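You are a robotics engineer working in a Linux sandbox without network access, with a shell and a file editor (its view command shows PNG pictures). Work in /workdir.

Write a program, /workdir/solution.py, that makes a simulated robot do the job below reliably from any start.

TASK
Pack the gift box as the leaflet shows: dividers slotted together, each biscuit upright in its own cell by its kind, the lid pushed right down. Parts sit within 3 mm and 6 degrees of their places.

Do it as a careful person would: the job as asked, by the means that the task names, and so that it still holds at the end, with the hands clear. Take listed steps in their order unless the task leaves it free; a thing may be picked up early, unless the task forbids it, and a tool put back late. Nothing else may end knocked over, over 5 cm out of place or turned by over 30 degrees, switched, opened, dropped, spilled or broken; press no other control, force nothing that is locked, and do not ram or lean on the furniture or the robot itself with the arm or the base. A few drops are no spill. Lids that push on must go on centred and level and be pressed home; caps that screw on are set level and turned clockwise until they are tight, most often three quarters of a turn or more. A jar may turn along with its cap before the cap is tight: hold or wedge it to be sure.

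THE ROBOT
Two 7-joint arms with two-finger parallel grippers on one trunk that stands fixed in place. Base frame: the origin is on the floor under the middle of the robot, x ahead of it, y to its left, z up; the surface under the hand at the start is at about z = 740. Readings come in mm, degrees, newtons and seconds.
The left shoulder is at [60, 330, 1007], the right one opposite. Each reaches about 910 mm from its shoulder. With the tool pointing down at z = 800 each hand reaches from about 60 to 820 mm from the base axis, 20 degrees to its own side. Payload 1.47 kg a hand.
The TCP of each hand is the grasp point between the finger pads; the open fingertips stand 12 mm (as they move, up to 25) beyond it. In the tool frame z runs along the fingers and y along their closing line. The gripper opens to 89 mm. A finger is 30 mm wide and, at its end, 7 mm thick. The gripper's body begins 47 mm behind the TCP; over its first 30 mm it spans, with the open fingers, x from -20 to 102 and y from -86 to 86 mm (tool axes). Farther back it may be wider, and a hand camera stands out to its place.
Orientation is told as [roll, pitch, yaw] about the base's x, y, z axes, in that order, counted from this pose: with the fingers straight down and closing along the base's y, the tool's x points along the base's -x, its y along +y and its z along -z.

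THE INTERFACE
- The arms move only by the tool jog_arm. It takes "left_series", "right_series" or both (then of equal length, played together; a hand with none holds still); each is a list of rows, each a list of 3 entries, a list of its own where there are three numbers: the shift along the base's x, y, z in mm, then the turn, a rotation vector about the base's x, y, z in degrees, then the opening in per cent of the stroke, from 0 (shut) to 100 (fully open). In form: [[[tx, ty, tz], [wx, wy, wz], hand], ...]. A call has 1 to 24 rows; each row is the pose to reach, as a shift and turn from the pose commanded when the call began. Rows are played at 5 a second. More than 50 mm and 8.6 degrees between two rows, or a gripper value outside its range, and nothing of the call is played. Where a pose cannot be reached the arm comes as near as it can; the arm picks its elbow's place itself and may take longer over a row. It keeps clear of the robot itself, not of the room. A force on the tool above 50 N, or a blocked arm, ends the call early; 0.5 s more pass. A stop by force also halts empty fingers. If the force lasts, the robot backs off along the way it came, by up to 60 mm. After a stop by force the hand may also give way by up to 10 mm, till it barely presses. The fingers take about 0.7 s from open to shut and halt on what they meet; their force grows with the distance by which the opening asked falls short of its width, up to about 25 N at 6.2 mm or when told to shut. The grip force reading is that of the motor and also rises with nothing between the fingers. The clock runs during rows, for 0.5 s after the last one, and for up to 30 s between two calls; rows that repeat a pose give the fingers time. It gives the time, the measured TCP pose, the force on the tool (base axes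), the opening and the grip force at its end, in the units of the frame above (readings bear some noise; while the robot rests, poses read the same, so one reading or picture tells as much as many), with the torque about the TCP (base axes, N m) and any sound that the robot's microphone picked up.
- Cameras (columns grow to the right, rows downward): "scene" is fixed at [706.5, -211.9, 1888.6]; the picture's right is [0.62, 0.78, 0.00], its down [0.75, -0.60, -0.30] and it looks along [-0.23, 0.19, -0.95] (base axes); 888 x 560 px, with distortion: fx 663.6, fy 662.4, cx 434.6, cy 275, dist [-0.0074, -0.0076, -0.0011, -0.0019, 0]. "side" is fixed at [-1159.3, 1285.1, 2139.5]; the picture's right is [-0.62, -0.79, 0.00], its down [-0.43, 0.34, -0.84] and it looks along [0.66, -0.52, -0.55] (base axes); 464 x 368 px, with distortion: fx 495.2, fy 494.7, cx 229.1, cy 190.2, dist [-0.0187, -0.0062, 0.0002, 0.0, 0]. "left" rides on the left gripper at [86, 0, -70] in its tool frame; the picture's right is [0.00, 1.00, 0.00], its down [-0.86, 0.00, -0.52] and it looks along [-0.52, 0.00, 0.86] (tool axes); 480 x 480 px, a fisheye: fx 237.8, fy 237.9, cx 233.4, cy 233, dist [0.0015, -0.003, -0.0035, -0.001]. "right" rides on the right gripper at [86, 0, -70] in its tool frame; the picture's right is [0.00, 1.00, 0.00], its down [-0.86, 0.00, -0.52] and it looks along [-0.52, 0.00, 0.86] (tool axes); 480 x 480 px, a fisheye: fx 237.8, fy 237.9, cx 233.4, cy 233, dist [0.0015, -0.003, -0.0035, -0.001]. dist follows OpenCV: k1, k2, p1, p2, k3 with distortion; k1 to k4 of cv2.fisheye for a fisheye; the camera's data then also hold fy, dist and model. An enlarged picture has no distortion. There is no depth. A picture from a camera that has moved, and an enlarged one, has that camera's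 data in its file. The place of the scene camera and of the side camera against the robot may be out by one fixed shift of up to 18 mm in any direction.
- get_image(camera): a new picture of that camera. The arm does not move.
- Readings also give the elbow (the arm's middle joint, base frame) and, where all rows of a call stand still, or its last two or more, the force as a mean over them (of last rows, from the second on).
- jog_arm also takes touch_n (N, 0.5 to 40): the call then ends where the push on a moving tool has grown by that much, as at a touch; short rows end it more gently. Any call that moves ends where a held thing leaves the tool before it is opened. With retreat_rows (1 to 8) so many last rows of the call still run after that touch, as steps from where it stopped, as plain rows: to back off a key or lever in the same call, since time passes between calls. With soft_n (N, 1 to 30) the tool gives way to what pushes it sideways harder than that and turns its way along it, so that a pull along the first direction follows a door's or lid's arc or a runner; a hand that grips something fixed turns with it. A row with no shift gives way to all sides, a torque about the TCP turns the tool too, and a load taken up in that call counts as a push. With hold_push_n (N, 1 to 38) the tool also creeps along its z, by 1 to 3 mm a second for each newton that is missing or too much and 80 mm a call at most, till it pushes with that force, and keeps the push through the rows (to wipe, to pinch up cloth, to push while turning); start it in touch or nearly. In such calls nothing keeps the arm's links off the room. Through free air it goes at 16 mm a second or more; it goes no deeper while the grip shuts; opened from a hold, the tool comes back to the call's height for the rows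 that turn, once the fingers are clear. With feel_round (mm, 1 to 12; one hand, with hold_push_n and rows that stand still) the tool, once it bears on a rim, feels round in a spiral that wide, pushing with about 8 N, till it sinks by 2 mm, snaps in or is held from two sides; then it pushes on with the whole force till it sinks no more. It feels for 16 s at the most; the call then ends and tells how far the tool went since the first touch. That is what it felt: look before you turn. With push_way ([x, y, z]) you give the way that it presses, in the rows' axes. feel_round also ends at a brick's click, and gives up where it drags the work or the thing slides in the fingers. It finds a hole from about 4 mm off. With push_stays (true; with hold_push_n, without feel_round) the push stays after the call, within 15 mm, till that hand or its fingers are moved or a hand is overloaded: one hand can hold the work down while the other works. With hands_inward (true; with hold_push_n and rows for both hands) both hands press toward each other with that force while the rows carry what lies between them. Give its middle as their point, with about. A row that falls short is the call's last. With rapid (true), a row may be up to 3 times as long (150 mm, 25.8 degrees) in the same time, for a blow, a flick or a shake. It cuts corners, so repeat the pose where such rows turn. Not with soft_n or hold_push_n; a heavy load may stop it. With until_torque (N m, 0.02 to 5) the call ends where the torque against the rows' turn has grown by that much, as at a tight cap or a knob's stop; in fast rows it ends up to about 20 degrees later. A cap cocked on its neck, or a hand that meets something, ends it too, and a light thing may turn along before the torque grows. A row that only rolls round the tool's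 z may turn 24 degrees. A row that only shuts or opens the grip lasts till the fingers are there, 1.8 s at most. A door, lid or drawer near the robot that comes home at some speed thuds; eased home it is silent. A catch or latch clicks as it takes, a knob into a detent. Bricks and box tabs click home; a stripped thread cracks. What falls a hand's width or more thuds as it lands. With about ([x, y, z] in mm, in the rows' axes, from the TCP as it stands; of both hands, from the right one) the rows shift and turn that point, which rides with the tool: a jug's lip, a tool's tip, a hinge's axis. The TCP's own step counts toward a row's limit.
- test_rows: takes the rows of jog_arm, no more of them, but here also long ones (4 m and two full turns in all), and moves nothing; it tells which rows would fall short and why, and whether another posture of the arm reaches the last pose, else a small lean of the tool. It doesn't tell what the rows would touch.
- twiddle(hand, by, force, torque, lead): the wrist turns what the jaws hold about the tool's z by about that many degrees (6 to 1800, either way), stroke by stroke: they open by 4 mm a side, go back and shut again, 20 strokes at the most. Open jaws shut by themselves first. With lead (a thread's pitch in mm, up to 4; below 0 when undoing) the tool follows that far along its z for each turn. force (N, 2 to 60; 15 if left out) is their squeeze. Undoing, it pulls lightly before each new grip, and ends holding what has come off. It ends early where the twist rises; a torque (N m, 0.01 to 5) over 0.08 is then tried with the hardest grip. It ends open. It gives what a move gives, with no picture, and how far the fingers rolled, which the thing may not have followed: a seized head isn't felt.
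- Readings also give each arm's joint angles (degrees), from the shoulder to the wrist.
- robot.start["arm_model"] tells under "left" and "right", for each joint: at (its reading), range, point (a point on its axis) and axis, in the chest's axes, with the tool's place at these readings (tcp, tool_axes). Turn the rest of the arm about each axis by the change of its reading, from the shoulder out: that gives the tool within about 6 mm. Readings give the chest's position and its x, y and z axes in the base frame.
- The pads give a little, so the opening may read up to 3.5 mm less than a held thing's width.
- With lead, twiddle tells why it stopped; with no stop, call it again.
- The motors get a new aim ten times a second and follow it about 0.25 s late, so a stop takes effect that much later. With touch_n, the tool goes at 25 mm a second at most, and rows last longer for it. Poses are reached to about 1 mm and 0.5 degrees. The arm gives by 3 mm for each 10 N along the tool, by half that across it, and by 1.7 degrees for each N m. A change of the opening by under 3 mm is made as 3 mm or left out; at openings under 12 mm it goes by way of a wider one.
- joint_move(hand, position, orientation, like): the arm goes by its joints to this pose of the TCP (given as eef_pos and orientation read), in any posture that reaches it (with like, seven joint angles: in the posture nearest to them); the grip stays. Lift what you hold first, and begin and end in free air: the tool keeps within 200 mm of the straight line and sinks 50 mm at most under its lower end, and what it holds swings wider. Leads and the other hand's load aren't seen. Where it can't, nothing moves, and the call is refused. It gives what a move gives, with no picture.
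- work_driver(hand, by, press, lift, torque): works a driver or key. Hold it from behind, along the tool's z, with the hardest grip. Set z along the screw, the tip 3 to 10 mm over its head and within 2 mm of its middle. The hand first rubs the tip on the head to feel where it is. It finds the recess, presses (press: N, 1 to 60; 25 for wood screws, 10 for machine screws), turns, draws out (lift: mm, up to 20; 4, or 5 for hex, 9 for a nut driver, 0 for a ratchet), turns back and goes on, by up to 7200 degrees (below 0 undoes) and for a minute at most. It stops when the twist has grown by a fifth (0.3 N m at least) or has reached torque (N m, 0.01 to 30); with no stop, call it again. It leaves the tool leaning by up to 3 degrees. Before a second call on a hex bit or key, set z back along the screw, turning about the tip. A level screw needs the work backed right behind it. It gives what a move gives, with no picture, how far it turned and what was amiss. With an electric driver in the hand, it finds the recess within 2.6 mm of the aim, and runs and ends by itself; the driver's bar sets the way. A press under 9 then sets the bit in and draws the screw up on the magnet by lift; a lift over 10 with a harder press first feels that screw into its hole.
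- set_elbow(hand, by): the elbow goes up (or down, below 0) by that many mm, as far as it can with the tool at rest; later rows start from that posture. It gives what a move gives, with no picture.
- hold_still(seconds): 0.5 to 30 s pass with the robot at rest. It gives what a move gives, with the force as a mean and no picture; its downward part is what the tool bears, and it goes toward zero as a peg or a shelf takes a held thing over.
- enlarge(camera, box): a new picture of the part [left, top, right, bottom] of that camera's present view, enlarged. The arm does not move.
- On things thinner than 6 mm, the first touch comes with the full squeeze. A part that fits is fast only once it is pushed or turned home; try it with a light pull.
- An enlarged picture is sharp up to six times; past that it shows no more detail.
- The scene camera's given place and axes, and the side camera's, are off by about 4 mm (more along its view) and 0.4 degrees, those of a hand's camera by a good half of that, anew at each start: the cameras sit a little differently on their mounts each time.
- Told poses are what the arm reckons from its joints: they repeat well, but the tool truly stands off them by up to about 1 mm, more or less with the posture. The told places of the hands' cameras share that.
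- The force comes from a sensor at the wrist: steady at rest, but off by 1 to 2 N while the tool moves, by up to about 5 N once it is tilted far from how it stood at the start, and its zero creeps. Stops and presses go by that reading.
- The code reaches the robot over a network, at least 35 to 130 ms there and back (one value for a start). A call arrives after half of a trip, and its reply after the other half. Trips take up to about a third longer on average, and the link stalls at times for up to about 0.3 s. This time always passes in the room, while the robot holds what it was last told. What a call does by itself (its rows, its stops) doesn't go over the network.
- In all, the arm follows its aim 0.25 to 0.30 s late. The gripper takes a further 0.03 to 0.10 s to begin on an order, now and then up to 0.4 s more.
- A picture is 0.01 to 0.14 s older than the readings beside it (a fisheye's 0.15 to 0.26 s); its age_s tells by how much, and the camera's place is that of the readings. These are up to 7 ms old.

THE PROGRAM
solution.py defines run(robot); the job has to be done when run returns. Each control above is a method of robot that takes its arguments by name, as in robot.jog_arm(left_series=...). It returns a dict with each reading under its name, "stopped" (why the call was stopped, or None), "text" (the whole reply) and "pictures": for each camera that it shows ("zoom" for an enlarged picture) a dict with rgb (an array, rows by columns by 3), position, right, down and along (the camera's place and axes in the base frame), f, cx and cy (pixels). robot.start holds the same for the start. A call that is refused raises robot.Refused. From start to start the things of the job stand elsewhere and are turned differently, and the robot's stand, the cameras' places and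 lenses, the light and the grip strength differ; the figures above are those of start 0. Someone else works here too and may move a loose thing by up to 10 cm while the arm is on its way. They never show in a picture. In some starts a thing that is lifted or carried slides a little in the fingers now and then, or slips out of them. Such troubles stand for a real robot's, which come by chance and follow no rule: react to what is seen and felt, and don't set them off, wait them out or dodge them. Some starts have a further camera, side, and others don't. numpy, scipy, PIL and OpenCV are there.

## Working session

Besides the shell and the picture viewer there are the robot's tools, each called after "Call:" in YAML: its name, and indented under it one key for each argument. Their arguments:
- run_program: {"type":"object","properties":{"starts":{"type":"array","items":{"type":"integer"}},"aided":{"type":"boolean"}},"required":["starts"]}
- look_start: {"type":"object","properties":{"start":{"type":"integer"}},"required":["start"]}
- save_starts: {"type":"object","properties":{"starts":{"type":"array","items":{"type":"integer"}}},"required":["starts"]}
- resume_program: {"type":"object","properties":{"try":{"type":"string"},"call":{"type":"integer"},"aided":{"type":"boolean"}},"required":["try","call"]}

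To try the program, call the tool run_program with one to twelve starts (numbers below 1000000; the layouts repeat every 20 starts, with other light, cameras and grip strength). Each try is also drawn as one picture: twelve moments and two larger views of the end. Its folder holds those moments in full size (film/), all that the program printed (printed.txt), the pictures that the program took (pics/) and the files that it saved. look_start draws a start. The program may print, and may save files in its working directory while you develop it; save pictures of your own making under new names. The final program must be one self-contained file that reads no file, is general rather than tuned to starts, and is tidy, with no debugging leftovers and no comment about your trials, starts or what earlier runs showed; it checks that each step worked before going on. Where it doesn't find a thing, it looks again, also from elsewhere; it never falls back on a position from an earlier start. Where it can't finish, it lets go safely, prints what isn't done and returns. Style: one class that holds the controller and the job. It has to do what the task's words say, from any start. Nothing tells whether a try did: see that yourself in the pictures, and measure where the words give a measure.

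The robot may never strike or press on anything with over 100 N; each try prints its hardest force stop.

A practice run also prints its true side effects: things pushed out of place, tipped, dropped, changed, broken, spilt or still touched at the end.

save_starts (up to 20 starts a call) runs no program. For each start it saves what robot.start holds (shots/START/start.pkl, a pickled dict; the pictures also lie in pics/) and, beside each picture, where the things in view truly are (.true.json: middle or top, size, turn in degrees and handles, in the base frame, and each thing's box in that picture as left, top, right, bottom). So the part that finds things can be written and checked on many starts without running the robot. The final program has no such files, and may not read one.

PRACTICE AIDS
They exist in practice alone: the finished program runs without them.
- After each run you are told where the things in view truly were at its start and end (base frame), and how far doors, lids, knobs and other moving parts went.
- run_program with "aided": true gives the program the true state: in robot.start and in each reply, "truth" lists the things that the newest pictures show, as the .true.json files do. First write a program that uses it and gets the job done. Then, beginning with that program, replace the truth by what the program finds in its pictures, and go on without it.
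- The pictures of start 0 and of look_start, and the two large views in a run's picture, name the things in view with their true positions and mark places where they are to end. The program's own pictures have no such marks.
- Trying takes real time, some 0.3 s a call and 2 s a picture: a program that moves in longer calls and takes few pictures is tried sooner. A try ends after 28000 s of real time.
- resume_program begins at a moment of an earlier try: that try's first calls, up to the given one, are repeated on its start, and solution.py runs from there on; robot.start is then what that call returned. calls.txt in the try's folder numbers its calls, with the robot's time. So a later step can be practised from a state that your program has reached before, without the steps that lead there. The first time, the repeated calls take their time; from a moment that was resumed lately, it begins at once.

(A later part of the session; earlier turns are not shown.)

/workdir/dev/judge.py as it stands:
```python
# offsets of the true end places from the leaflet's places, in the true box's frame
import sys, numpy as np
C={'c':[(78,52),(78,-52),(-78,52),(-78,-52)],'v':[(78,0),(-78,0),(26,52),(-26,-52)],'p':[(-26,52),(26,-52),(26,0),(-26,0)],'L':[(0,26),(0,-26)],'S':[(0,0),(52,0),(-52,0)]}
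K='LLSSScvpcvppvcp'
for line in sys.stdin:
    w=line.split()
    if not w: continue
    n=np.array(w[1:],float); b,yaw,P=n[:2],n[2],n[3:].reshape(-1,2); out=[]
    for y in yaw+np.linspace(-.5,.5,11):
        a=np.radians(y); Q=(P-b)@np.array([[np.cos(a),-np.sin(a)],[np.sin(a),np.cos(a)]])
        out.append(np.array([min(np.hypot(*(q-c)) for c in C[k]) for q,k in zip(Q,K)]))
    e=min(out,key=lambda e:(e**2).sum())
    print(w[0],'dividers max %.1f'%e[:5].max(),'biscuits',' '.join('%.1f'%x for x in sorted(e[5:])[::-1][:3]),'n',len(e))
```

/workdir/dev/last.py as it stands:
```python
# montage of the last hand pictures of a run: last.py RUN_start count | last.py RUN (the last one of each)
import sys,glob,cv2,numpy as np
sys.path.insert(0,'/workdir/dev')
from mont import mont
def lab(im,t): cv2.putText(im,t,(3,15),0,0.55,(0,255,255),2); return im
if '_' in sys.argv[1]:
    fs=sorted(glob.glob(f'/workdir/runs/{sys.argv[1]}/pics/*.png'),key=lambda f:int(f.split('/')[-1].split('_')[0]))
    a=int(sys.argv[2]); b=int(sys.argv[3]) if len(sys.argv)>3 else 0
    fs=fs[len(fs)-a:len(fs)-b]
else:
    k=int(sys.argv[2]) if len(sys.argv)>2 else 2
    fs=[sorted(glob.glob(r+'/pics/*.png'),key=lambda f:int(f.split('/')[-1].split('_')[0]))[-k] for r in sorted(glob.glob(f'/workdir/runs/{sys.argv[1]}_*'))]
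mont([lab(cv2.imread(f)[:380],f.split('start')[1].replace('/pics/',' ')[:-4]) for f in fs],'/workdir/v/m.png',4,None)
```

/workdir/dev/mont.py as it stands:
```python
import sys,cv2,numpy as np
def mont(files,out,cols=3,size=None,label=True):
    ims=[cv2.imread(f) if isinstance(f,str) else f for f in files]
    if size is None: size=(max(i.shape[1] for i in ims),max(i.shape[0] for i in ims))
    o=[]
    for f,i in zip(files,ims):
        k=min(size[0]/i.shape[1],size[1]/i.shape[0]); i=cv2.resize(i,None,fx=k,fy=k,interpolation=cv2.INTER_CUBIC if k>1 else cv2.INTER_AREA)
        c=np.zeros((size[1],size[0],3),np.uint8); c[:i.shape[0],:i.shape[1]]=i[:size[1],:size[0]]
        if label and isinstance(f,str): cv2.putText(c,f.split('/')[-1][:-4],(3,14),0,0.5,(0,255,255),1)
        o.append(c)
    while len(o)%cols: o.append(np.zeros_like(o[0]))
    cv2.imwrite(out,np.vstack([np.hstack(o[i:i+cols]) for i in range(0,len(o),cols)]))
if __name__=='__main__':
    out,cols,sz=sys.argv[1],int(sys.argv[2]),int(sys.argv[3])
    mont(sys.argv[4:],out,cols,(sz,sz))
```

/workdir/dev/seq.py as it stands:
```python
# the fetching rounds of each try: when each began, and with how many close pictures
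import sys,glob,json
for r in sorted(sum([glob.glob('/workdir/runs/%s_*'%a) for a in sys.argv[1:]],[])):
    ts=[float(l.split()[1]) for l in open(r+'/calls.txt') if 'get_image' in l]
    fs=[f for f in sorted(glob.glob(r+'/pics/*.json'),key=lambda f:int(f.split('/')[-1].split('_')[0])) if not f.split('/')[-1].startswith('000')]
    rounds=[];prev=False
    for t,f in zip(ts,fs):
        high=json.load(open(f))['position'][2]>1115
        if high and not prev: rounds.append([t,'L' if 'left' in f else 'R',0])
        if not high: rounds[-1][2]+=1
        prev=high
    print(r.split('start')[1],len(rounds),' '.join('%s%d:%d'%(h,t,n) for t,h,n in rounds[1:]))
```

View /workdir/v/m.png

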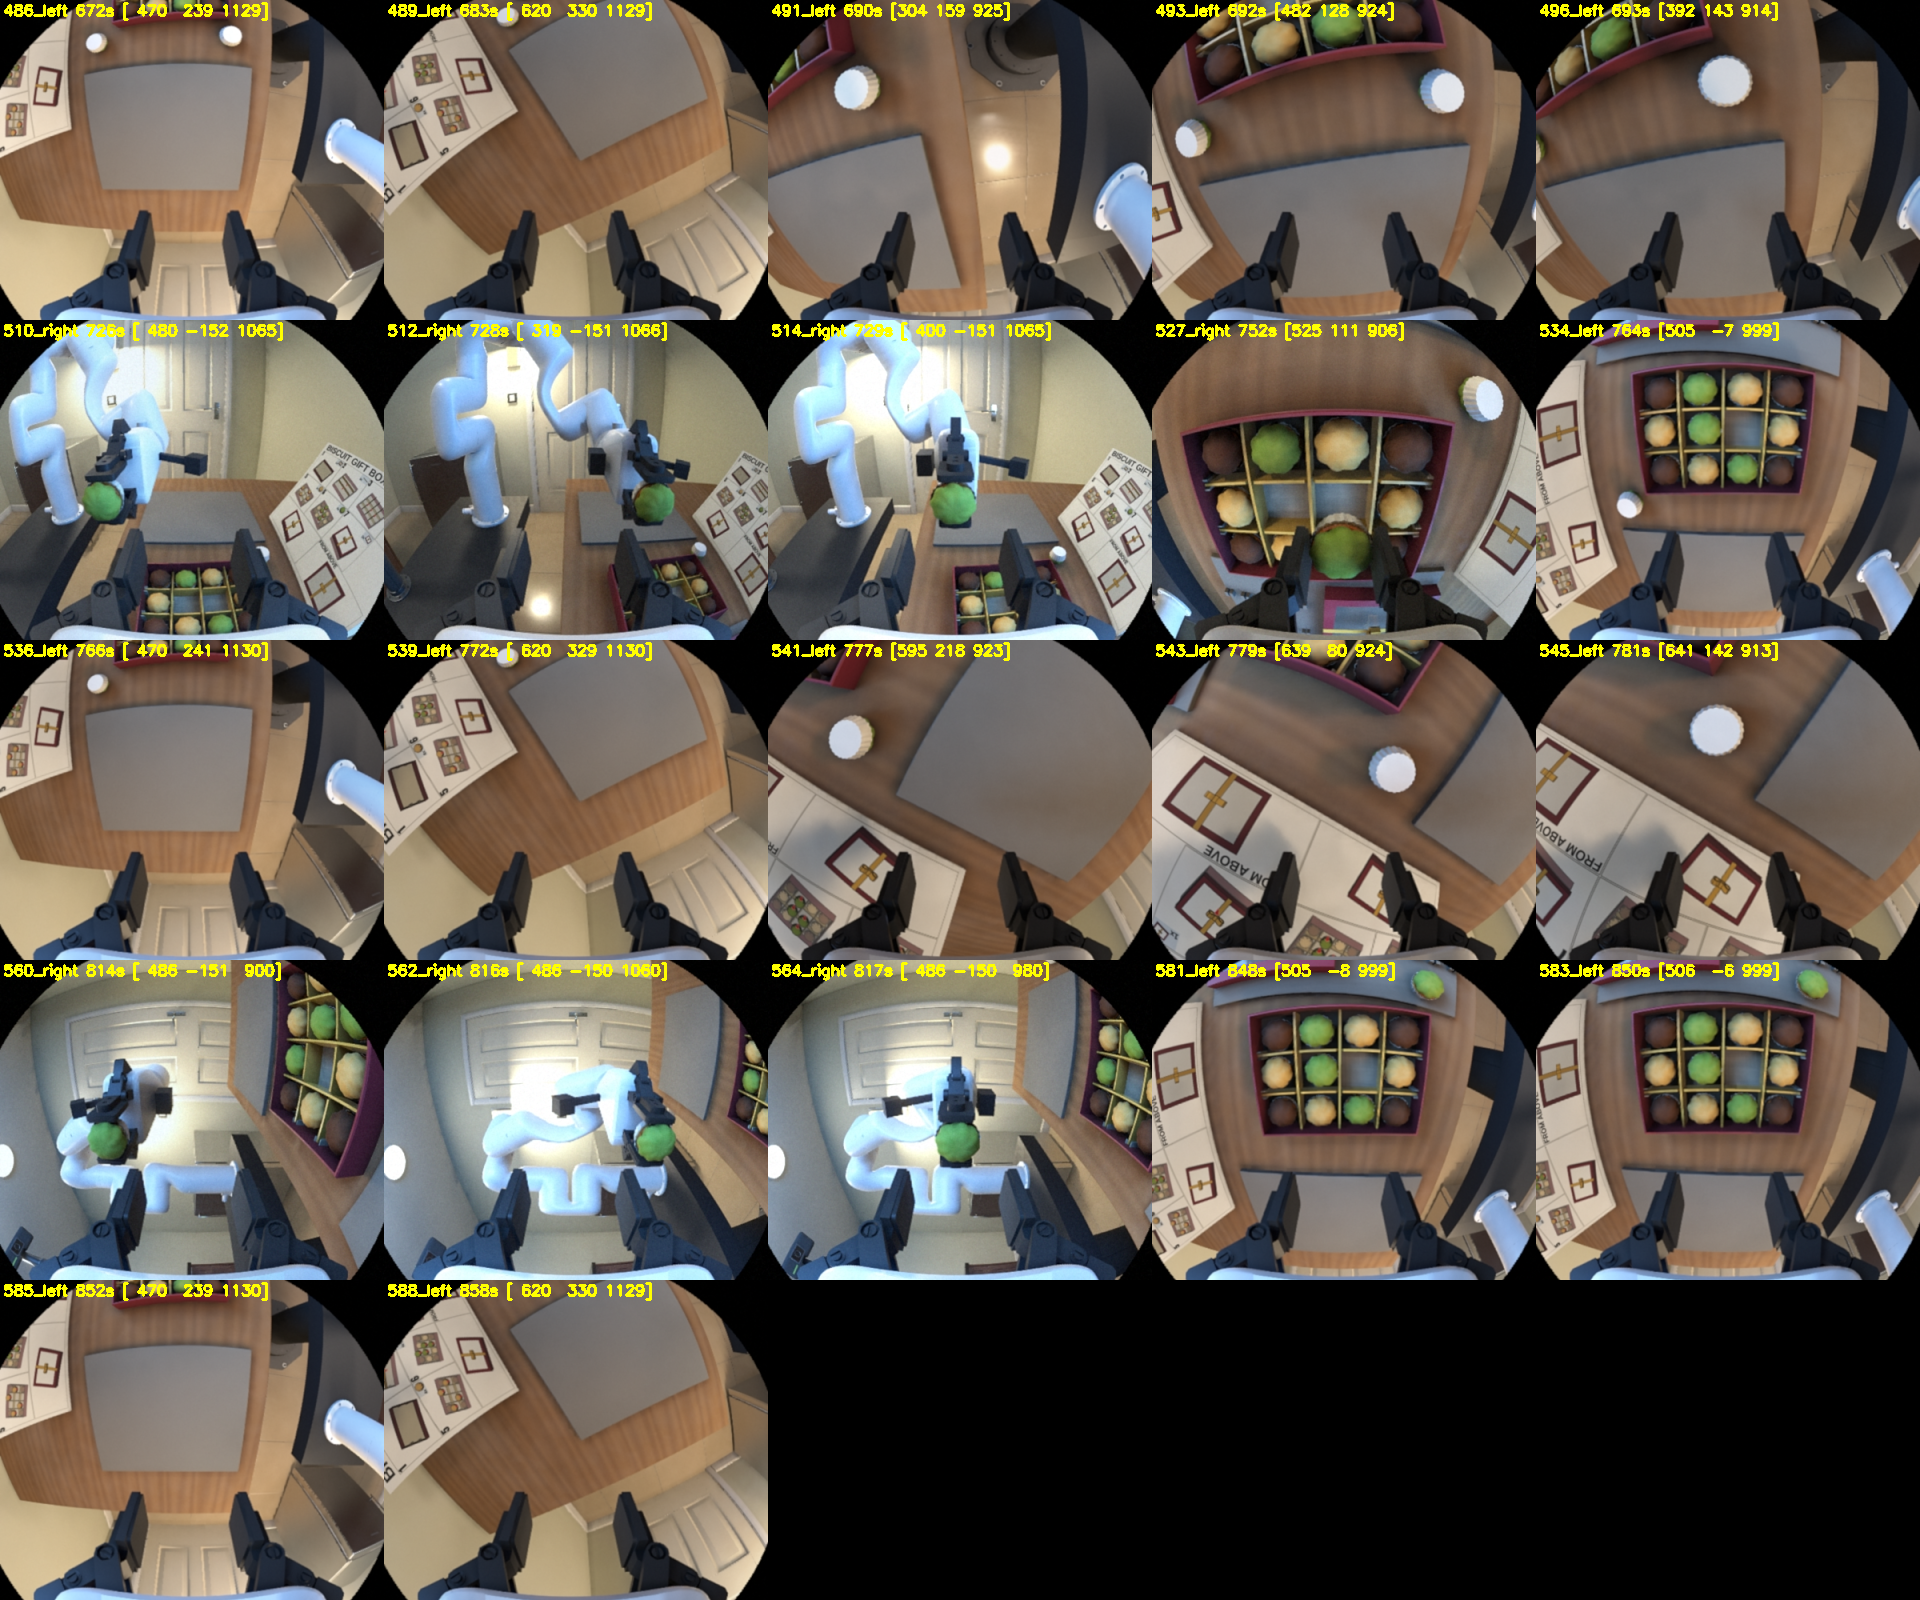

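Call:
run_program:
  starts: [7004,7006,7015,7009,7012,7017,7019,7008,7016,7026,7035,7001]

```text
start 7004: the program ran to its end; ended at 833 s after 562 calls; force stops 0; side effects: none; picture: runs/045_start7004/film.png
truly, at the start (base frame, mm): gift box middle [452.0, 55.0, 761.0], turned -101.0 degrees; long divider middle [305.0, -240.0, 762.0], turned -90.0 degrees; long divider middle [336.0, -240.0, 762.0], turned -90.0 degrees; short divider middle [367.0, -240.0, 762.0], turned -90.0 degrees; short divider middle [398.0, -240.0, 762.0], turned -90.0 degrees; short divider middle [429.0, -240.0, 762.0], turned -90.0 degrees; chocolate sandwich biscuit middle [296.0, 421.0, 766.0], turned 87.0 degrees; vanilla sandwich biscuit middle [346.0, 333.0, 766.0], turned 74.0 degrees; pistachio sandwich biscuit middle [304.0, 207.0, 766.0], turned 28.0 degrees; chocolate sandwich biscuit middle [405.0, 443.0, 766.0], turned -36.0 degrees; vanilla sandwich biscuit middle [413.0, 340.0, 766.0], turned -179.0 degrees; pistachio sandwich biscuit middle [421.0, 274.0, 766.0], turned -12.0 degrees; pistachio sandwich biscuit middle [487.0, 253.0, 766.0], turned -133.0 degrees; vanilla sandwich biscuit middle [489.0, 338.0, 766.0], turned -110.0 degrees; chocolate sandwich biscuit middle [488.0, 466.0, 766.0], turned 34.0 degrees; pistachio sandwich biscuit middle [589.0, 264.0, 766.0], turned 101.0 degrees
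truly, at the end (base frame, mm): gift box middle [454.0, 55.0, 761.0], turned -101.0 degrees; long divider middle [479.0, 51.0, 756.0], turned -101.0 degrees; long divider middle [428.0, 60.0, 756.0], turned -101.0 degrees; short divider middle [463.0, 106.0, 756.0], turned -10.0 degrees; short divider middle [453.0, 55.0, 756.0], turned -10.0 degrees; short divider middle [443.0, 5.0, 756.0], turned -11.0 degrees; chocolate sandwich biscuit middle [490.0, -32.0, 760.0], turned 44.0 degrees; vanilla sandwich biscuit middle [407.0, 91.0, 760.0], turned 156.0 degrees; pistachio sandwich biscuit middle [449.0, 30.0, 760.0], turned 32.0 degrees; chocolate sandwich biscuit middle [518.0, 123.0, 760.0], turned -65.0 degrees; vanilla sandwich biscuit middle [438.0, -21.0, 760.0], turned 128.0 degrees; pistachio sandwich biscuit middle [509.0, 72.0, 760.0], turned 76.0 degrees; pistachio sandwich biscuit middle [398.0, 40.0, 760.0], turned 93.0 degrees; vanilla sandwich biscuit middle [467.0, 133.0, 760.0], turned -118.0 degrees; chocolate sandwich biscuit middle [387.0, -12.0, 760.0], turned 7.0 degrees; pistachio sandwich biscuit middle [458.0, 81.0, 760.0], turned 92.0 degrees

start 7006: the program ran to its end; ended at 953 s after 566 calls; force stops 0; side effects: none; picture: runs/045_start7006/film.png
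truly, at the start (base frame, mm): gift box middle [503.0, 29.0, 761.0], turned -178.0 degrees; long divider middle [353.0, -212.0, 762.0], turned -92.0 degrees; long divider middle [384.0, -213.0, 762.0], turned -92.0 degrees; short divider middle [415.0, -214.0, 762.0], turned -92.0 degrees; short divider middle [446.0, -215.0, 762.0], turned -92.0 degrees; short divider middle [477.0, -216.0, 762.0], turned -92.0 degrees; chocolate sandwich biscuit middle [349.0, 418.0, 766.0], turned -82.0 degrees; vanilla sandwich biscuit middle [417.0, 322.0, 766.0], turned 85.0 degrees; pistachio sandwich biscuit middle [392.0, 140.0, 756.0], turned -139.0 degrees; chocolate sandwich biscuit middle [474.0, 406.0, 766.0], turned -76.0 degrees; vanilla sandwich biscuit middle [477.0, 340.0, 766.0], turned -178.0 degrees; pistachio sandwich biscuit middle [476.0, 239.0, 766.0], turned -117.0 degrees; pistachio sandwich biscuit middle [543.0, 232.0, 766.0], turned -99.0 degrees; vanilla sandwich biscuit middle [556.0, 314.0, 766.0], turned 48.0 degrees; chocolate sandwich biscuit middle [547.0, 451.0, 766.0], turned -173.0 degrees; pistachio sandwich biscuit middle [647.0, 138.0, 756.0], turned 68.0 degrees
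truly, at the end (base frame, mm): gift box middle [505.0, 29.0, 761.0], turned -178.0 degrees; long divider middle [505.0, 56.0, 756.0], turned 2.0 degrees; long divider middle [506.0, 4.0, 756.0], turned 2.0 degrees; short divider middle [506.0, 30.0, 756.0], turned -88.0 degrees; short divider middle [557.0, 31.0, 756.0], turned -88.0 degrees; short divider middle [454.0, 28.0, 756.0], turned -88.0 degrees; chocolate sandwich biscuit middle [584.0, -20.0, 760.0], turned -106.0 degrees; vanilla sandwich biscuit middle [584.0, 31.0, 760.0], turned 38.0 degrees; pistachio sandwich biscuit middle [530.0, 29.0, 760.0], turned 46.0 degrees; chocolate sandwich biscuit middle [581.0, 84.0, 760.0], turned -81.0 degrees; vanilla sandwich biscuit middle [427.0, 27.0, 760.0], turned 94.0 degrees; pistachio sandwich biscuit middle [476.0, 80.0, 760.0], turned -55.0 degrees; pistachio sandwich biscuit middle [531.0, -21.0, 760.0], turned -87.0 degrees; vanilla sandwich biscuit middle [529.0, 82.0, 760.0], turned 44.0 degrees; chocolate sandwich biscuit middle [429.0, -25.0, 760.0], turned 86.0 degrees; pistachio sandwich biscuit middle [479.0, 28.0, 760.0], turned -24.0 degrees

start 7015: the program ran to its end; ended at 930 s after 586 calls; force stops 0; side effects: none; picture: runs/045_start7015/film.png
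truly, at the start (base frame, mm): gift box middle [537.0, -21.0, 761.0], turned -110.0 degrees; long divider middle [290.0, -335.0, 762.0], turned -85.0 degrees; long divider middle [321.0, -332.0, 762.0], turned -85.0 degrees; short divider middle [352.0, -329.0, 762.0], turned -85.0 degrees; short divider middle [383.0, -327.0, 762.0], turned -85.0 degrees; short divider middle [414.0, -324.0, 762.0], turned -85.0 degrees; chocolate sandwich biscuit middle [304.0, 401.0, 766.0], turned -111.0 degrees; vanilla sandwich biscuit middle [319.0, 255.0, 766.0], turned -26.0 degrees; pistachio sandwich biscuit middle [298.0, 137.0, 761.0], turned -19.0 degrees; chocolate sandwich biscuit middle [413.0, 373.0, 766.0], turned 157.0 degrees; vanilla sandwich biscuit middle [410.0, 288.0, 766.0], turned -180.0 degrees; pistachio sandwich biscuit middle [381.0, 164.0, 766.0], turned -50.0 degrees; pistachio sandwich biscuit middle [467.0, 195.0, 766.0], turned -113.0 degrees; vanilla sandwich biscuit middle [486.0, 286.0, 766.0], turned -111.0 degrees; chocolate sandwich biscuit middle [488.0, 484.0, 756.0], turned -165.0 degrees; pistachio sandwich biscuit middle [588.0, 179.0, 766.0], turned 40.0 degrees
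truly, at the end (base frame, mm): gift box middle [537.0, -22.0, 761.0], turned -110.0 degrees; long divider middle [561.0, -31.0, 756.0], turned -110.0 degrees; long divider middle [513.0, -13.0, 756.0], turned -110.0 degrees; short divider middle [519.0, -71.0, 756.0], turned -20.0 degrees; short divider middle [555.0, 27.0, 756.0], turned -20.0 degrees; short divider middle [537.0, -22.0, 756.0], turned -20.0 degrees; chocolate sandwich biscuit middle [461.0, -77.0, 760.0], turned -157.0 degrees; vanilla sandwich biscuit middle [576.0, -65.0, 760.0], turned 56.0 degrees; pistachio sandwich biscuit middle [528.0, -46.0, 760.0], turned 8.0 degrees; chocolate sandwich biscuit middle [515.0, 70.0, 760.0], turned 125.0 degrees; vanilla sandwich biscuit middle [563.0, 52.0, 760.0], turned 174.0 degrees; pistachio sandwich biscuit middle [594.0, -15.0, 760.0], turned 52.0 degrees; pistachio sandwich biscuit middle [479.0, -28.0, 760.0], turned -24.0 degrees; vanilla sandwich biscuit middle [511.0, -94.0, 760.0], turned -130.0 degrees; chocolate sandwich biscuit middle [560.0, -112.0, 760.0], turned -155.0 degrees; pistachio sandwich biscuit middle [546.0, 3.0, 760.0], turned 25.0 degrees

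start 7009: the program ran to its end; ended at 934 s after 582 calls; force stops 0; side effects: none; picture: runs/045_start7009/film.png
truly, at the start (base frame, mm): gift box middle [572.0, 84.0, 761.0], turned -92.0 degrees; long divider middle [405.0, -190.0, 762.0], turned -90.0 degrees; long divider middle [436.0, -190.0, 762.0], turned -90.0 degrees; short divider middle [467.0, -190.0, 762.0], turned -90.0 degrees; short divider middle [498.0, -190.0, 762.0], turned -90.0 degrees; short divider middle [529.0, -190.0, 762.0], turned -90.0 degrees; chocolate sandwich biscuit middle [431.0, 482.0, 766.0], turned 100.0 degrees; vanilla sandwich biscuit middle [444.0, 395.0, 766.0], turned 111.0 degrees; pistachio sandwich biscuit middle [442.0, 243.0, 762.0], turned 8.0 degrees; chocolate sandwich biscuit middle [524.0, 477.0, 766.0], turned 157.0 degrees; vanilla sandwich biscuit middle [520.0, 392.0, 766.0], turned 180.0 degrees; pistachio sandwich biscuit middle [517.0, 307.0, 766.0], turned -157.0 degrees; pistachio sandwich biscuit middle [592.0, 277.0, 766.0], turned -73.0 degrees; vanilla sandwich biscuit middle [596.0, 389.0, 766.0], turned -111.0 degrees; chocolate sandwich biscuit middle [594.0, 515.0, 766.0], turned 158.0 degrees; pistachio sandwich biscuit middle [671.0, 253.0, 766.0], turned 70.0 degrees
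truly, at the end (base frame, mm): gift box middle [573.0, 84.0, 761.0], turned -92.0 degrees; long divider middle [599.0, 84.0, 756.0], turned -92.0 degrees; long divider middle [547.0, 86.0, 756.0], turned -92.0 degrees; short divider middle [573.0, 85.0, 756.0], turned -2.0 degrees; short divider middle [574.0, 137.0, 756.0], turned -2.0 degrees; short divider middle [571.0, 33.0, 756.0], turned -2.0 degrees; chocolate sandwich biscuit middle [524.0, 164.0, 760.0], turned 70.0 degrees; vanilla sandwich biscuit middle [575.0, 163.0, 760.0], turned 73.0 degrees; pistachio sandwich biscuit middle [572.0, 59.0, 760.0], turned 42.0 degrees; chocolate sandwich biscuit middle [628.0, 161.0, 760.0], turned 166.0 degrees; vanilla sandwich biscuit middle [570.0, 7.0, 760.0], turned 132.0 degrees; pistachio sandwich biscuit middle [521.0, 60.0, 760.0], turned 106.0 degrees; pistachio sandwich biscuit middle [627.0, 108.0, 760.0], turned 23.0 degrees; vanilla sandwich biscuit middle [522.0, 112.0, 760.0], turned -35.0 degrees; chocolate sandwich biscuit middle [622.0, 5.0, 760.0], turned 84.0 degrees; pistachio sandwich biscuit middle [574.0, 110.0, 760.0], turned 73.0 degrees

start 7012: the program ran to its end; ended at 1086 s after 670 calls; force stops 1, the hardest at 50 N; side effects: none; picture: runs/045_start7012/film.png
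truly, at the start (base frame, mm): gift box middle [485.0, 6.0, 761.0], turned -7.0 degrees; long divider middle [290.0, -289.0, 762.0], turned -93.0 degrees; long divider middle [321.0, -290.0, 762.0], turned -93.0 degrees; short divider middle [352.0, -292.0, 762.0], turned -93.0 degrees; short divider middle [383.0, -294.0, 762.0], turned -93.0 degrees; short divider middle [414.0, -295.0, 762.0], turned -93.0 degrees; chocolate sandwich biscuit middle [281.0, 377.0, 761.0], turned 100.0 degrees; vanilla sandwich biscuit middle [348.0, 314.0, 766.0], turned 83.0 degrees; pistachio sandwich biscuit middle [337.0, 179.0, 766.0], turned -44.0 degrees; chocolate sandwich biscuit middle [421.0, 381.0, 766.0], turned 111.0 degrees; vanilla sandwich biscuit middle [427.0, 290.0, 766.0], turned -178.0 degrees; pistachio sandwich biscuit middle [430.0, 164.0, 766.0], turned -80.0 degrees; pistachio sandwich biscuit middle [503.0, 205.0, 766.0], turned -132.0 degrees; vanilla sandwich biscuit middle [503.0, 290.0, 766.0], turned -109.0 degrees; chocolate sandwich biscuit middle [503.0, 375.0, 766.0], turned -86.0 degrees; pistachio sandwich biscuit middle [579.0, 205.0, 766.0], turned -63.0 degrees
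truly, at the end (base frame, mm): gift box middle [487.0, 2.0, 761.0], turned -7.0 degrees; long divider middle [484.0, -24.0, 756.0], turned -7.0 degrees; long divider middle [490.0, 28.0, 756.0], turned -6.0 degrees; short divider middle [435.0, 8.0, 756.0], turned -97.0 degrees; short divider middle [539.0, -3.0, 756.0], turned -96.0 degrees; short divider middle [487.0, 2.0, 756.0], turned -96.0 degrees; chocolate sandwich biscuit middle [571.0, 45.0, 760.0], turned 124.0 degrees; vanilla sandwich biscuit middle [454.0, -46.0, 760.0], turned 74.0 degrees; pistachio sandwich biscuit middle [513.0, -1.0, 760.0], turned -21.0 degrees; chocolate sandwich biscuit middle [415.0, 63.0, 760.0], turned 99.0 degrees; vanilla sandwich biscuit middle [563.0, -7.0, 760.0], turned -81.0 degrees; pistachio sandwich biscuit middle [467.0, 57.0, 760.0], turned -63.0 degrees; pistachio sandwich biscuit middle [507.0, -53.0, 760.0], turned -100.0 degrees; vanilla sandwich biscuit middle [409.0, 11.0, 760.0], turned 160.0 degrees; chocolate sandwich biscuit middle [403.0, -40.0, 760.0], turned -135.0 degrees; pistachio sandwich biscuit middle [461.0, 5.0, 760.0], turned -58.0 degrees

start 7017: the program ran to its end; ended at 878 s after 590 calls; force stops 0; side effects: none; picture: runs/045_start7017/film.png
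truly, at the start (base frame, mm): gift box middle [485.0, -59.0, 761.0], turned -168.0 degrees; long divider middle [297.0, -358.0, 762.0], turned -85.0 degrees; long divider middle [328.0, -356.0, 762.0], turned -85.0 degrees; short divider middle [359.0, -353.0, 762.0], turned -85.0 degrees; short divider middle [390.0, -351.0, 762.0], turned -85.0 degrees; short divider middle [421.0, -348.0, 762.0], turned -85.0 degrees; chocolate sandwich biscuit middle [351.0, 320.0, 766.0], turned 89.0 degrees; vanilla sandwich biscuit middle [349.0, 235.0, 766.0], turned 112.0 degrees; pistachio sandwich biscuit middle [352.0, 83.0, 762.0], turned -14.0 degrees; chocolate sandwich biscuit middle [401.0, 386.0, 762.0], turned -107.0 degrees; vanilla sandwich biscuit middle [425.0, 233.0, 766.0], turned -179.0 degrees; pistachio sandwich biscuit middle [424.0, 148.0, 766.0], turned -156.0 degrees; pistachio sandwich biscuit middle [504.0, 109.0, 766.0], turned 44.0 degrees; vanilla sandwich biscuit middle [498.0, 277.0, 766.0], turned 22.0 degrees; chocolate sandwich biscuit middle [511.0, 363.0, 766.0], turned 102.0 degrees; pistachio sandwich biscuit middle [579.0, 105.0, 766.0], turned -36.0 degrees
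truly, at the end (base frame, mm): gift box middle [486.0, -61.0, 761.0], turned -167.0 degrees; long divider middle [493.0, -86.0, 756.0], turned -168.0 degrees; long divider middle [481.0, -35.0, 756.0], turned -167.0 degrees; short divider middle [437.0, -72.0, 756.0], turned -77.0 degrees; short divider middle [537.0, -50.0, 756.0], turned -77.0 degrees; short divider middle [487.0, -60.0, 756.0], turned -77.0 degrees; chocolate sandwich biscuit middle [400.0, -27.0, 760.0], turned 11.0 degrees; vanilla sandwich biscuit middle [500.0, -4.0, 760.0], turned 148.0 degrees; pistachio sandwich biscuit middle [461.0, -67.0, 760.0], turned -40.0 degrees; chocolate sandwich biscuit middle [421.0, -128.0, 760.0], turned 113.0 degrees; vanilla sandwich biscuit middle [563.0, -44.0, 760.0], turned 118.0 degrees; pistachio sandwich biscuit middle [451.0, -16.0, 760.0], turned -120.0 degrees; pistachio sandwich biscuit middle [523.0, -106.0, 760.0], turned 93.0 degrees; vanilla sandwich biscuit middle [410.0, -78.0, 760.0], turned -45.0 degrees; chocolate sandwich biscuit middle [552.0, 7.0, 760.0], turned 104.0 degrees; pistachio sandwich biscuit middle [511.0, -55.0, 760.0], turned -91.0 degrees

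start 7019: the program ran to its end; ended at 967 s after 631 calls; force stops 0; side effects: none; picture: runs/045_start7019/film.png
truly, at the start (base frame, mm): gift box middle [506.0, 102.0, 761.0], turned -167.0 degrees; long divider middle [299.0, -240.0, 762.0], turned -89.0 degrees; long divider middle [330.0, -239.0, 762.0], turned -89.0 degrees; short divider middle [361.0, -239.0, 762.0], turned -89.0 degrees; short divider middle [392.0, -238.0, 762.0], turned -89.0 degrees; short divider middle [423.0, -238.0, 762.0], turned -89.0 degrees; chocolate sandwich biscuit middle [318.0, 482.0, 766.0], turned 58.0 degrees; vanilla sandwich biscuit middle [351.0, 390.0, 766.0], turned 113.0 degrees; pistachio sandwich biscuit middle [347.0, 237.0, 762.0], turned 173.0 degrees; chocolate sandwich biscuit middle [418.0, 520.0, 766.0], turned 173.0 degrees; vanilla sandwich biscuit middle [427.0, 390.0, 766.0], turned -178.0 degrees; pistachio sandwich biscuit middle [415.0, 290.0, 766.0], turned -18.0 degrees; pistachio sandwich biscuit middle [503.0, 305.0, 766.0], turned -132.0 degrees; vanilla sandwich biscuit middle [503.0, 390.0, 766.0], turned -109.0 degrees; chocolate sandwich biscuit middle [503.0, 475.0, 766.0], turned -86.0 degrees; pistachio sandwich biscuit middle [595.0, 289.0, 766.0], turned 69.0 degrees
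truly, at the end (base frame, mm): gift box middle [509.0, 103.0, 761.0], turned -167.0 degrees; long divider middle [515.0, 78.0, 756.0], turned 13.0 degrees; long divider middle [504.0, 128.0, 756.0], turned 13.0 degrees; short divider middle [458.0, 91.0, 756.0], turned -78.0 degrees; short divider middle [560.0, 115.0, 756.0], turned -77.0 degrees; short divider middle [510.0, 103.0, 756.0], turned -77.0 degrees; chocolate sandwich biscuit middle [595.0, 70.0, 760.0], turned 22.0 degrees; vanilla sandwich biscuit middle [524.0, 160.0, 760.0], turned 118.0 degrees; pistachio sandwich biscuit middle [483.0, 97.0, 760.0], turned 148.0 degrees; chocolate sandwich biscuit middle [422.0, 137.0, 760.0], turned 151.0 degrees; vanilla sandwich biscuit middle [433.0, 85.0, 760.0], turned 89.0 degrees; pistachio sandwich biscuit middle [546.0, 59.0, 760.0], turned 0.0 degrees; pistachio sandwich biscuit middle [472.0, 148.0, 760.0], turned -125.0 degrees; vanilla sandwich biscuit middle [585.0, 121.0, 760.0], turned 178.0 degrees; chocolate sandwich biscuit middle [574.0, 171.0, 760.0], turned -89.0 degrees; pistachio sandwich biscuit middle [534.0, 108.0, 760.0], turned 56.0 degrees

start 7008: the program ran to its end; ended at 922 s after 590 calls; force stops 0; side effects: none; picture: runs/045_start7008/film.png
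truly, at the start (base frame, mm): gift box middle [430.0, 90.0, 761.0], turned -91.0 degrees; long divider middle [245.0, -223.0, 762.0], turned -92.0 degrees; long divider middle [276.0, -224.0, 762.0], turned -92.0 degrees; short divider middle [307.0, -225.0, 762.0], turned -92.0 degrees; short divider middle [338.0, -226.0, 762.0], turned -92.0 degrees; short divider middle [369.0, -228.0, 762.0], turned -92.0 degrees; chocolate sandwich biscuit middle [291.0, 512.0, 766.0], turned 67.0 degrees; vanilla sandwich biscuit middle [300.0, 404.0, 766.0], turned -25.0 degrees; pistachio sandwich biscuit middle [279.0, 272.0, 766.0], turned 162.0 degrees; chocolate sandwich biscuit middle [373.0, 507.0, 766.0], turned 82.0 degrees; vanilla sandwich biscuit middle [377.0, 390.0, 766.0], turned -178.0 degrees; pistachio sandwich biscuit middle [378.0, 254.0, 766.0], turned 64.0 degrees; pistachio sandwich biscuit middle [446.0, 289.0, 766.0], turned 1.0 degrees; vanilla sandwich biscuit middle [453.0, 390.0, 766.0], turned -109.0 degrees; chocolate sandwich biscuit middle [467.0, 508.0, 766.0], turned -149.0 degrees; pistachio sandwich biscuit middle [529.0, 305.0, 766.0], turned -63.0 degrees
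truly, at the end (base frame, mm): gift box middle [430.0, 91.0, 761.0], turned -91.0 degrees; long divider middle [456.0, 91.0, 756.0], turned -91.0 degrees; long divider middle [404.0, 91.0, 756.0], turned -91.0 degrees; short divider middle [430.0, 39.0, 756.0], turned -1.0 degrees; short divider middle [430.0, 90.0, 756.0], turned -1.0 degrees; short divider middle [431.0, 143.0, 756.0], turned -1.0 degrees; chocolate sandwich biscuit middle [483.0, 168.0, 760.0], turned 12.0 degrees; vanilla sandwich biscuit middle [481.0, 63.0, 760.0], turned 35.0 degrees; pistachio sandwich biscuit middle [430.0, 65.0, 760.0], turned 165.0 degrees; chocolate sandwich biscuit middle [482.0, 13.0, 760.0], turned 2.0 degrees; vanilla sandwich biscuit middle [429.0, 14.0, 760.0], turned 167.0 degrees; pistachio sandwich biscuit middle [430.0, 117.0, 760.0], turned 76.0 degrees; pistachio sandwich biscuit middle [379.0, 66.0, 760.0], turned -75.0 degrees; vanilla sandwich biscuit middle [432.0, 169.0, 760.0], turned -120.0 degrees; chocolate sandwich biscuit middle [380.0, 171.0, 760.0], turned -162.0 degrees; pistachio sandwich biscuit middle [483.0, 116.0, 760.0], turned -156.0 degrees

start 7016: the program ran to its end; ended at 827 s after 548 calls; force stops 0; side effects: none; picture: runs/045_start7016/film.png
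truly, at the start (base frame, mm): gift box middle [538.0, 48.0, 761.0], turned 163.0 degrees; long divider middle [355.0, -240.0, 762.0], turned -90.0 degrees; long divider middle [386.0, -240.0, 762.0], turned -90.0 degrees; short divider middle [417.0, -240.0, 762.0], turned -90.0 degrees; short divider middle [448.0, -240.0, 762.0], turned -90.0 degrees; short divider middle [479.0, -240.0, 762.0], turned -90.0 degrees; chocolate sandwich biscuit middle [373.0, 479.0, 766.0], turned -87.0 degrees; vanilla sandwich biscuit middle [371.0, 303.0, 766.0], turned 156.0 degrees; pistachio sandwich biscuit middle [402.0, 213.0, 766.0], turned -119.0 degrees; chocolate sandwich biscuit middle [466.0, 445.0, 766.0], turned -31.0 degrees; vanilla sandwich biscuit middle [477.0, 340.0, 766.0], turned -178.0 degrees; pistachio sandwich biscuit middle [477.0, 255.0, 766.0], turned -155.0 degrees; pistachio sandwich biscuit middle [569.0, 222.0, 766.0], turned 124.0 degrees; vanilla sandwich biscuit middle [553.0, 340.0, 766.0], turned -109.0 degrees; chocolate sandwich biscuit middle [581.0, 460.0, 766.0], turned -32.0 degrees; pistachio sandwich biscuit middle [649.0, 219.0, 766.0], turned 99.0 degrees
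truly, at the end (base frame, mm): gift box middle [540.0, 48.0, 761.0], turned 163.0 degrees; long divider middle [547.0, 74.0, 756.0], turned -17.0 degrees; long divider middle [532.0, 24.0, 756.0], turned -17.0 degrees; short divider middle [540.0, 48.0, 756.0], turned -107.0 degrees; short divider middle [490.0, 65.0, 756.0], turned -107.0 degrees; short divider middle [590.0, 33.0, 756.0], turned -107.0 degrees; chocolate sandwich biscuit middle [598.0, -25.0, 760.0], turned -133.0 degrees; vanilla sandwich biscuit middle [614.0, 26.0, 760.0], turned -130.0 degrees; pistachio sandwich biscuit middle [529.0, 107.0, 760.0], turned -121.0 degrees; chocolate sandwich biscuit middle [449.0, 22.0, 760.0], turned -66.0 degrees; vanilla sandwich biscuit middle [464.0, 72.0, 760.0], turned -149.0 degrees; pistachio sandwich biscuit middle [548.0, -9.0, 760.0], turned -161.0 degrees; pistachio sandwich biscuit middle [515.0, 56.0, 760.0], turned 119.0 degrees; vanilla sandwich biscuit middle [499.0, 6.0, 760.0], turned -120.0 degrees; chocolate sandwich biscuit middle [479.0, 121.0, 760.0], turned -66.0 degrees; pistachio sandwich biscuit middle [565.0, 41.0, 760.0], turned 147.0 degrees

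start 7026: the program ran to its end; ended at 953 s after 590 calls; force stops 0; side effects: none; picture: runs/045_start7026/film.png
truly, at the start (base frame, mm): gift box middle [503.0, 29.0, 761.0], turned -178.0 degrees; long divider middle [353.0, -212.0, 762.0], turned -92.0 degrees; long divider middle [384.0, -213.0, 762.0], turned -92.0 degrees; short divider middle [415.0, -214.0, 762.0], turned -92.0 degrees; short divider middle [446.0, -215.0, 762.0], turned -92.0 degrees; short divider middle [477.0, -216.0, 762.0], turned -92.0 degrees; chocolate sandwich biscuit middle [349.0, 418.0, 766.0], turned -82.0 degrees; vanilla sandwich biscuit middle [417.0, 322.0, 766.0], turned 85.0 degrees; pistachio sandwich biscuit middle [392.0, 140.0, 756.0], turned -139.0 degrees; chocolate sandwich biscuit middle [474.0, 406.0, 766.0], turned -76.0 degrees; vanilla sandwich biscuit middle [477.0, 340.0, 766.0], turned -178.0 degrees; pistachio sandwich biscuit middle [476.0, 239.0, 766.0], turned -117.0 degrees; pistachio sandwich biscuit middle [543.0, 232.0, 766.0], turned -99.0 degrees; vanilla sandwich biscuit middle [556.0, 314.0, 766.0], turned 48.0 degrees; chocolate sandwich biscuit middle [547.0, 451.0, 766.0], turned -173.0 degrees; pistachio sandwich biscuit middle [647.0, 138.0, 756.0], turned 68.0 degrees
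truly, at the end (base frame, mm): gift box middle [505.0, 29.0, 761.0], turned -178.0 degrees; long divider middle [506.0, 4.0, 756.0], turned 2.0 degrees; long divider middle [504.0, 55.0, 756.0], turned 2.0 degrees; short divider middle [453.0, 27.0, 756.0], turned -88.0 degrees; short divider middle [505.0, 30.0, 756.0], turned -88.0 degrees; short divider middle [557.0, 31.0, 756.0], turned -88.0 degrees; chocolate sandwich biscuit middle [584.0, -20.0, 760.0], turned -98.0 degrees; vanilla sandwich biscuit middle [583.0, 32.0, 760.0], turned 38.0 degrees; pistachio sandwich biscuit middle [531.0, 30.0, 760.0], turned 47.0 degrees; chocolate sandwich biscuit middle [580.0, 85.0, 760.0], turned -83.0 degrees; vanilla sandwich biscuit middle [426.0, 26.0, 760.0], turned 95.0 degrees; pistachio sandwich biscuit middle [476.0, 81.0, 760.0], turned -55.0 degrees; pistachio sandwich biscuit middle [533.0, -21.0, 760.0], turned -88.0 degrees; vanilla sandwich biscuit middle [528.0, 83.0, 760.0], turned 45.0 degrees; chocolate sandwich biscuit middle [424.0, 79.0, 760.0], turned 165.0 degrees; pistachio sandwich biscuit middle [478.0, 28.0, 760.0], turned -19.0 degrees

start 7035: the program ran to its end; ended at 1024 s after 633 calls; force stops 0; side effects: none; picture: runs/045_start7035/film.png
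truly, at the start (base frame, mm): gift box middle [537.0, -21.0, 761.0], turned -110.0 degrees; long divider middle [291.0, -335.0, 762.0], turned -85.0 degrees; long divider middle [321.0, -332.0, 762.0], turned -85.0 degrees; short divider middle [352.0, -329.0, 762.0], turned -85.0 degrees; short divider middle [383.0, -327.0, 762.0], turned -85.0 degrees; short divider middle [414.0, -324.0, 762.0], turned -85.0 degrees; chocolate sandwich biscuit middle [303.0, 401.0, 766.0], turned -111.0 degrees; vanilla sandwich biscuit middle [319.0, 255.0, 766.0], turned -26.0 degrees; pistachio sandwich biscuit middle [298.0, 137.0, 761.0], turned -19.0 degrees; chocolate sandwich biscuit middle [413.0, 373.0, 766.0], turned 157.0 degrees; vanilla sandwich biscuit middle [410.0, 288.0, 766.0], turned -180.0 degrees; pistachio sandwich biscuit middle [381.0, 164.0, 766.0], turned -50.0 degrees; pistachio sandwich biscuit middle [467.0, 195.0, 766.0], turned -113.0 degrees; vanilla sandwich biscuit middle [486.0, 286.0, 766.0], turned -111.0 degrees; chocolate sandwich biscuit middle [488.0, 485.0, 756.0], turned -165.0 degrees; pistachio sandwich biscuit middle [588.0, 179.0, 766.0], turned 40.0 degrees
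truly, at the end (base frame, mm): gift box middle [538.0, -21.0, 761.0], turned -111.0 degrees; long divider middle [562.0, -31.0, 756.0], turned -111.0 degrees; long divider middle [514.0, -13.0, 756.0], turned -111.0 degrees; short divider middle [520.0, -71.0, 756.0], turned 159.0 degrees; short divider middle [556.0, 26.0, 756.0], turned -21.0 degrees; short divider middle [538.0, -22.0, 756.0], turned -21.0 degrees; chocolate sandwich biscuit middle [464.0, -77.0, 760.0], turned -161.0 degrees; vanilla sandwich biscuit middle [578.0, -63.0, 760.0], turned 55.0 degrees; pistachio sandwich biscuit middle [529.0, -45.0, 760.0], turned 8.0 degrees; chocolate sandwich biscuit middle [516.0, 70.0, 760.0], turned 124.0 degrees; vanilla sandwich biscuit middle [511.0, -94.0, 760.0], turned 159.0 degrees; pistachio sandwich biscuit middle [596.0, -16.0, 760.0], turned 38.0 degrees; pistachio sandwich biscuit middle [480.0, -26.0, 760.0], turned -25.0 degrees; vanilla sandwich biscuit middle [566.0, 53.0, 760.0], turned -128.0 degrees; chocolate sandwich biscuit middle [559.0, -113.0, 760.0], turned 32.0 degrees; pistachio sandwich biscuit middle [547.0, 3.0, 760.0], turned 23.0 degrees

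start 7001: the program ran to its end; ended at 980 s after 641 calls; force stops 0; side effects: none; picture: runs/045_start7001/film.png
truly, at the start (base frame, mm): gift box middle [475.0, 105.0, 761.0], turned -92.0 degrees; long divider middle [238.0, -217.0, 762.0], turned -88.0 degrees; long divider middle [268.0, -216.0, 762.0], turned -88.0 degrees; short divider middle [299.0, -215.0, 762.0], turned -88.0 degrees; short divider middle [330.0, -214.0, 762.0], turned -88.0 degrees; short divider middle [361.0, -213.0, 762.0], turned -88.0 degrees; chocolate sandwich biscuit middle [254.0, 506.0, 766.0], turned -38.0 degrees; vanilla sandwich biscuit middle [254.0, 404.0, 766.0], turned 59.0 degrees; pistachio sandwich biscuit middle [288.0, 300.0, 766.0], turned 138.0 degrees; chocolate sandwich biscuit middle [354.0, 508.0, 766.0], turned 61.0 degrees; vanilla sandwich biscuit middle [327.0, 377.0, 766.0], turned 125.0 degrees; pistachio sandwich biscuit middle [364.0, 302.0, 766.0], turned -153.0 degrees; pistachio sandwich biscuit middle [440.0, 305.0, 766.0], turned -130.0 degrees; vanilla sandwich biscuit middle [437.0, 390.0, 766.0], turned -107.0 degrees; chocolate sandwich biscuit middle [456.0, 496.0, 766.0], turned -67.0 degrees; pistachio sandwich biscuit middle [537.0, 283.0, 766.0], turned 117.0 degrees
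truly, at the end (base frame, mm): gift box middle [477.0, 105.0, 761.0], turned -92.0 degrees; long divider middle [502.0, 104.0, 756.0], turned -92.0 degrees; long divider middle [450.0, 106.0, 756.0], turned -92.0 degrees; short divider middle [474.0, 54.0, 756.0], turned -2.0 degrees; short divider middle [478.0, 157.0, 756.0], turned -2.0 degrees; short divider middle [476.0, 105.0, 756.0], turned -2.0 degrees; chocolate sandwich biscuit middle [421.0, 29.0, 760.0], turned -106.0 degrees; vanilla sandwich biscuit middle [425.0, 132.0, 760.0], turned -79.0 degrees; pistachio sandwich biscuit middle [475.0, 79.0, 760.0], turned 131.0 degrees; chocolate sandwich biscuit middle [526.0, 26.0, 760.0], turned -32.0 degrees; vanilla sandwich biscuit middle [473.0, 27.0, 760.0], turned 104.0 degrees; pistachio sandwich biscuit middle [478.0, 131.0, 760.0], turned -113.0 degrees; pistachio sandwich biscuit middle [422.0, 81.0, 760.0], turned -48.0 degrees; vanilla sandwich biscuit middle [480.0, 184.0, 760.0], turned -119.0 degrees; chocolate sandwich biscuit middle [532.0, 180.0, 760.0], turned -88.0 degrees; pistachio sandwich biscuit middle [529.0, 128.0, 760.0], turned -157.0 degrees
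```

```bash
cd /workdir && python3 dev/judge.py <<'E'
7004 454 55 -101 479 51 428 60 463 106 453 55 443 5 490 -32 407 91 449 30 518 123 438 -21 509 72 398 40 467 133 387 -12 458 81
7006 505 29 -178 505 56 506 4 506 30 557 31 454 28 584 -20 584 31 530 29 581 84 427 27 476 80 531 -21 529 82 429 -25 479 28
7015 537 -22 -110 561 -31 513 -13 519 -71 555 27 537 -22 461 -77 576 -65 528 -46 515 70 563 52 594 -15 479 -28 511 -94 560 -112 546 3
7009 573 84 -92 599 84 547 86 573 85 574 137 571 33 524 164 575 163 572 59 628 161 570 7 521 60 627 108 522 112 622 5 574 110
7012 487 2 -7 484 -24 490 28 435 8 539 -3 487 2 571 45 454 -46 513 -1 415 63 563 -7 467 57 507 -53 409 11 403 -40 461 5
7017 486 -61 -167 493 -86 481 -35 437 -72 537 -50 487 -60 400 -27 500 -4 461 -67 421 -128 563 -44 451 -16 523 -106 410 -78 552 7 511 -55
7019 509 103 -167 515 78 504 128 458 91 560 115 510 103 595 70 524 160 483 97 422 137 433 85 546 59 472 148 585 121 574 171 534 108
7008 430 91 -91 456 91 404 91 430 39 430 90 431 143 483 168 481 63 430 65 482 13 429 14 430 117 379 66 432 169 380 171 483 116
7016 540 48 163 547 74 532 24 540 48 490 65 590 33 598 -25 614 26 529 107 449 22 464 72 548 -9 515 56 499 6 479 121 565 41
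7026 505 29 -178 506 4 504 55 453 27 505 30 557 31 584 -20 583 32 531 30 580 85 426 26 476 81 533 -21 528 83 424 79 478 28
7035 538 -21 -111 562 -31 514 -13 520 -71 556 26 538 -22 464 -77 578 -63 529 -45 516 70 511 -94 596 -16 480 -26 566 53 559 -113 547 3
7001 477 105 -92 502 104 450 106 474 54 478 157 476 105 421 29 425 132 475 79 526 26 473 27 478 131 422 81 480 184 532 180 529 128
E
cat runs/045_*/printed.txt | wc -c; python3 dev/seq.py 045 | grep -E "^(7012|7035)"; grep -v -E "^[0-9]+ [0-9.]+ s (jog_arm|get_image)$" runs/045_start7012/calls.txt | head -30; python3 dev/last.py 045; python3 -c "
import cv2; im=cv2.imread('v/m.png'); cv2.imwrite('v/m045_last.png',cv2.resize(im,None,fx=.75,fy=.75,interpolation=cv2.INTER_AREA))"
```

```text
7004 dividers max 1.7 biscuits 2.0 1.9 1.6 n 15
7006 dividers max 1.4 biscuits 2.0 1.4 1.3 n 15
7015 dividers max 0.4 biscuits 1.5 1.4 1.2 n 15
7009 dividers max 1.3 biscuits 1.3 1.1 1.0 n 15
7012 dividers max 1.1 biscuits 1.5 1.3 0.7 n 15
7017 dividers max 1.8 biscuits 1.6 1.4 1.2 n 15
7019 dividers max 1.0 biscuits 1.6 1.3 1.0 n 15
7008 dividers max 1.0 biscuits 1.5 1.4 1.4 n 15
7016 dividers max 1.6 biscuits 2.3 2.0 1.7 n 15
7026 dividers max 1.0 biscuits 1.6 1.4 1.2 n 15
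7035 dividers max 1.7 biscuits 2.3 1.2 1.2 n 15
7001 dividers max 1.3 biscuits 2.0 1.6 1.3 n 15
0
7012 26 R55:4 R92:5 R130:4 R162:7 L254:4 R299:5 R336:4 R367:5 R403:3 L439:3 R474:6 L521:5 L555:5 L588:5 L623:5 L664:5 L698:5 L734:5 L770:5 L805:5 L839:5 L871:5 L904:5 L936:20 R1057:5
7035 21 R57:5 R97:5 R134:5 R172:5 R210:4 R244:14 L357:5 L394:5 L427:5 L462:8 L556:5 L591:5 L627:5 L659:5 L697:5 L731:5 L764:5 L798:5 L834:24 R992:5
1 2.6 s joint_move
2 4.8 s joint_move
8 12.0 s joint_move
29 58.1 s joint_move
376 665.7 s joint_move
446 771.6 s joint_move
539 905.3 s joint_move
```

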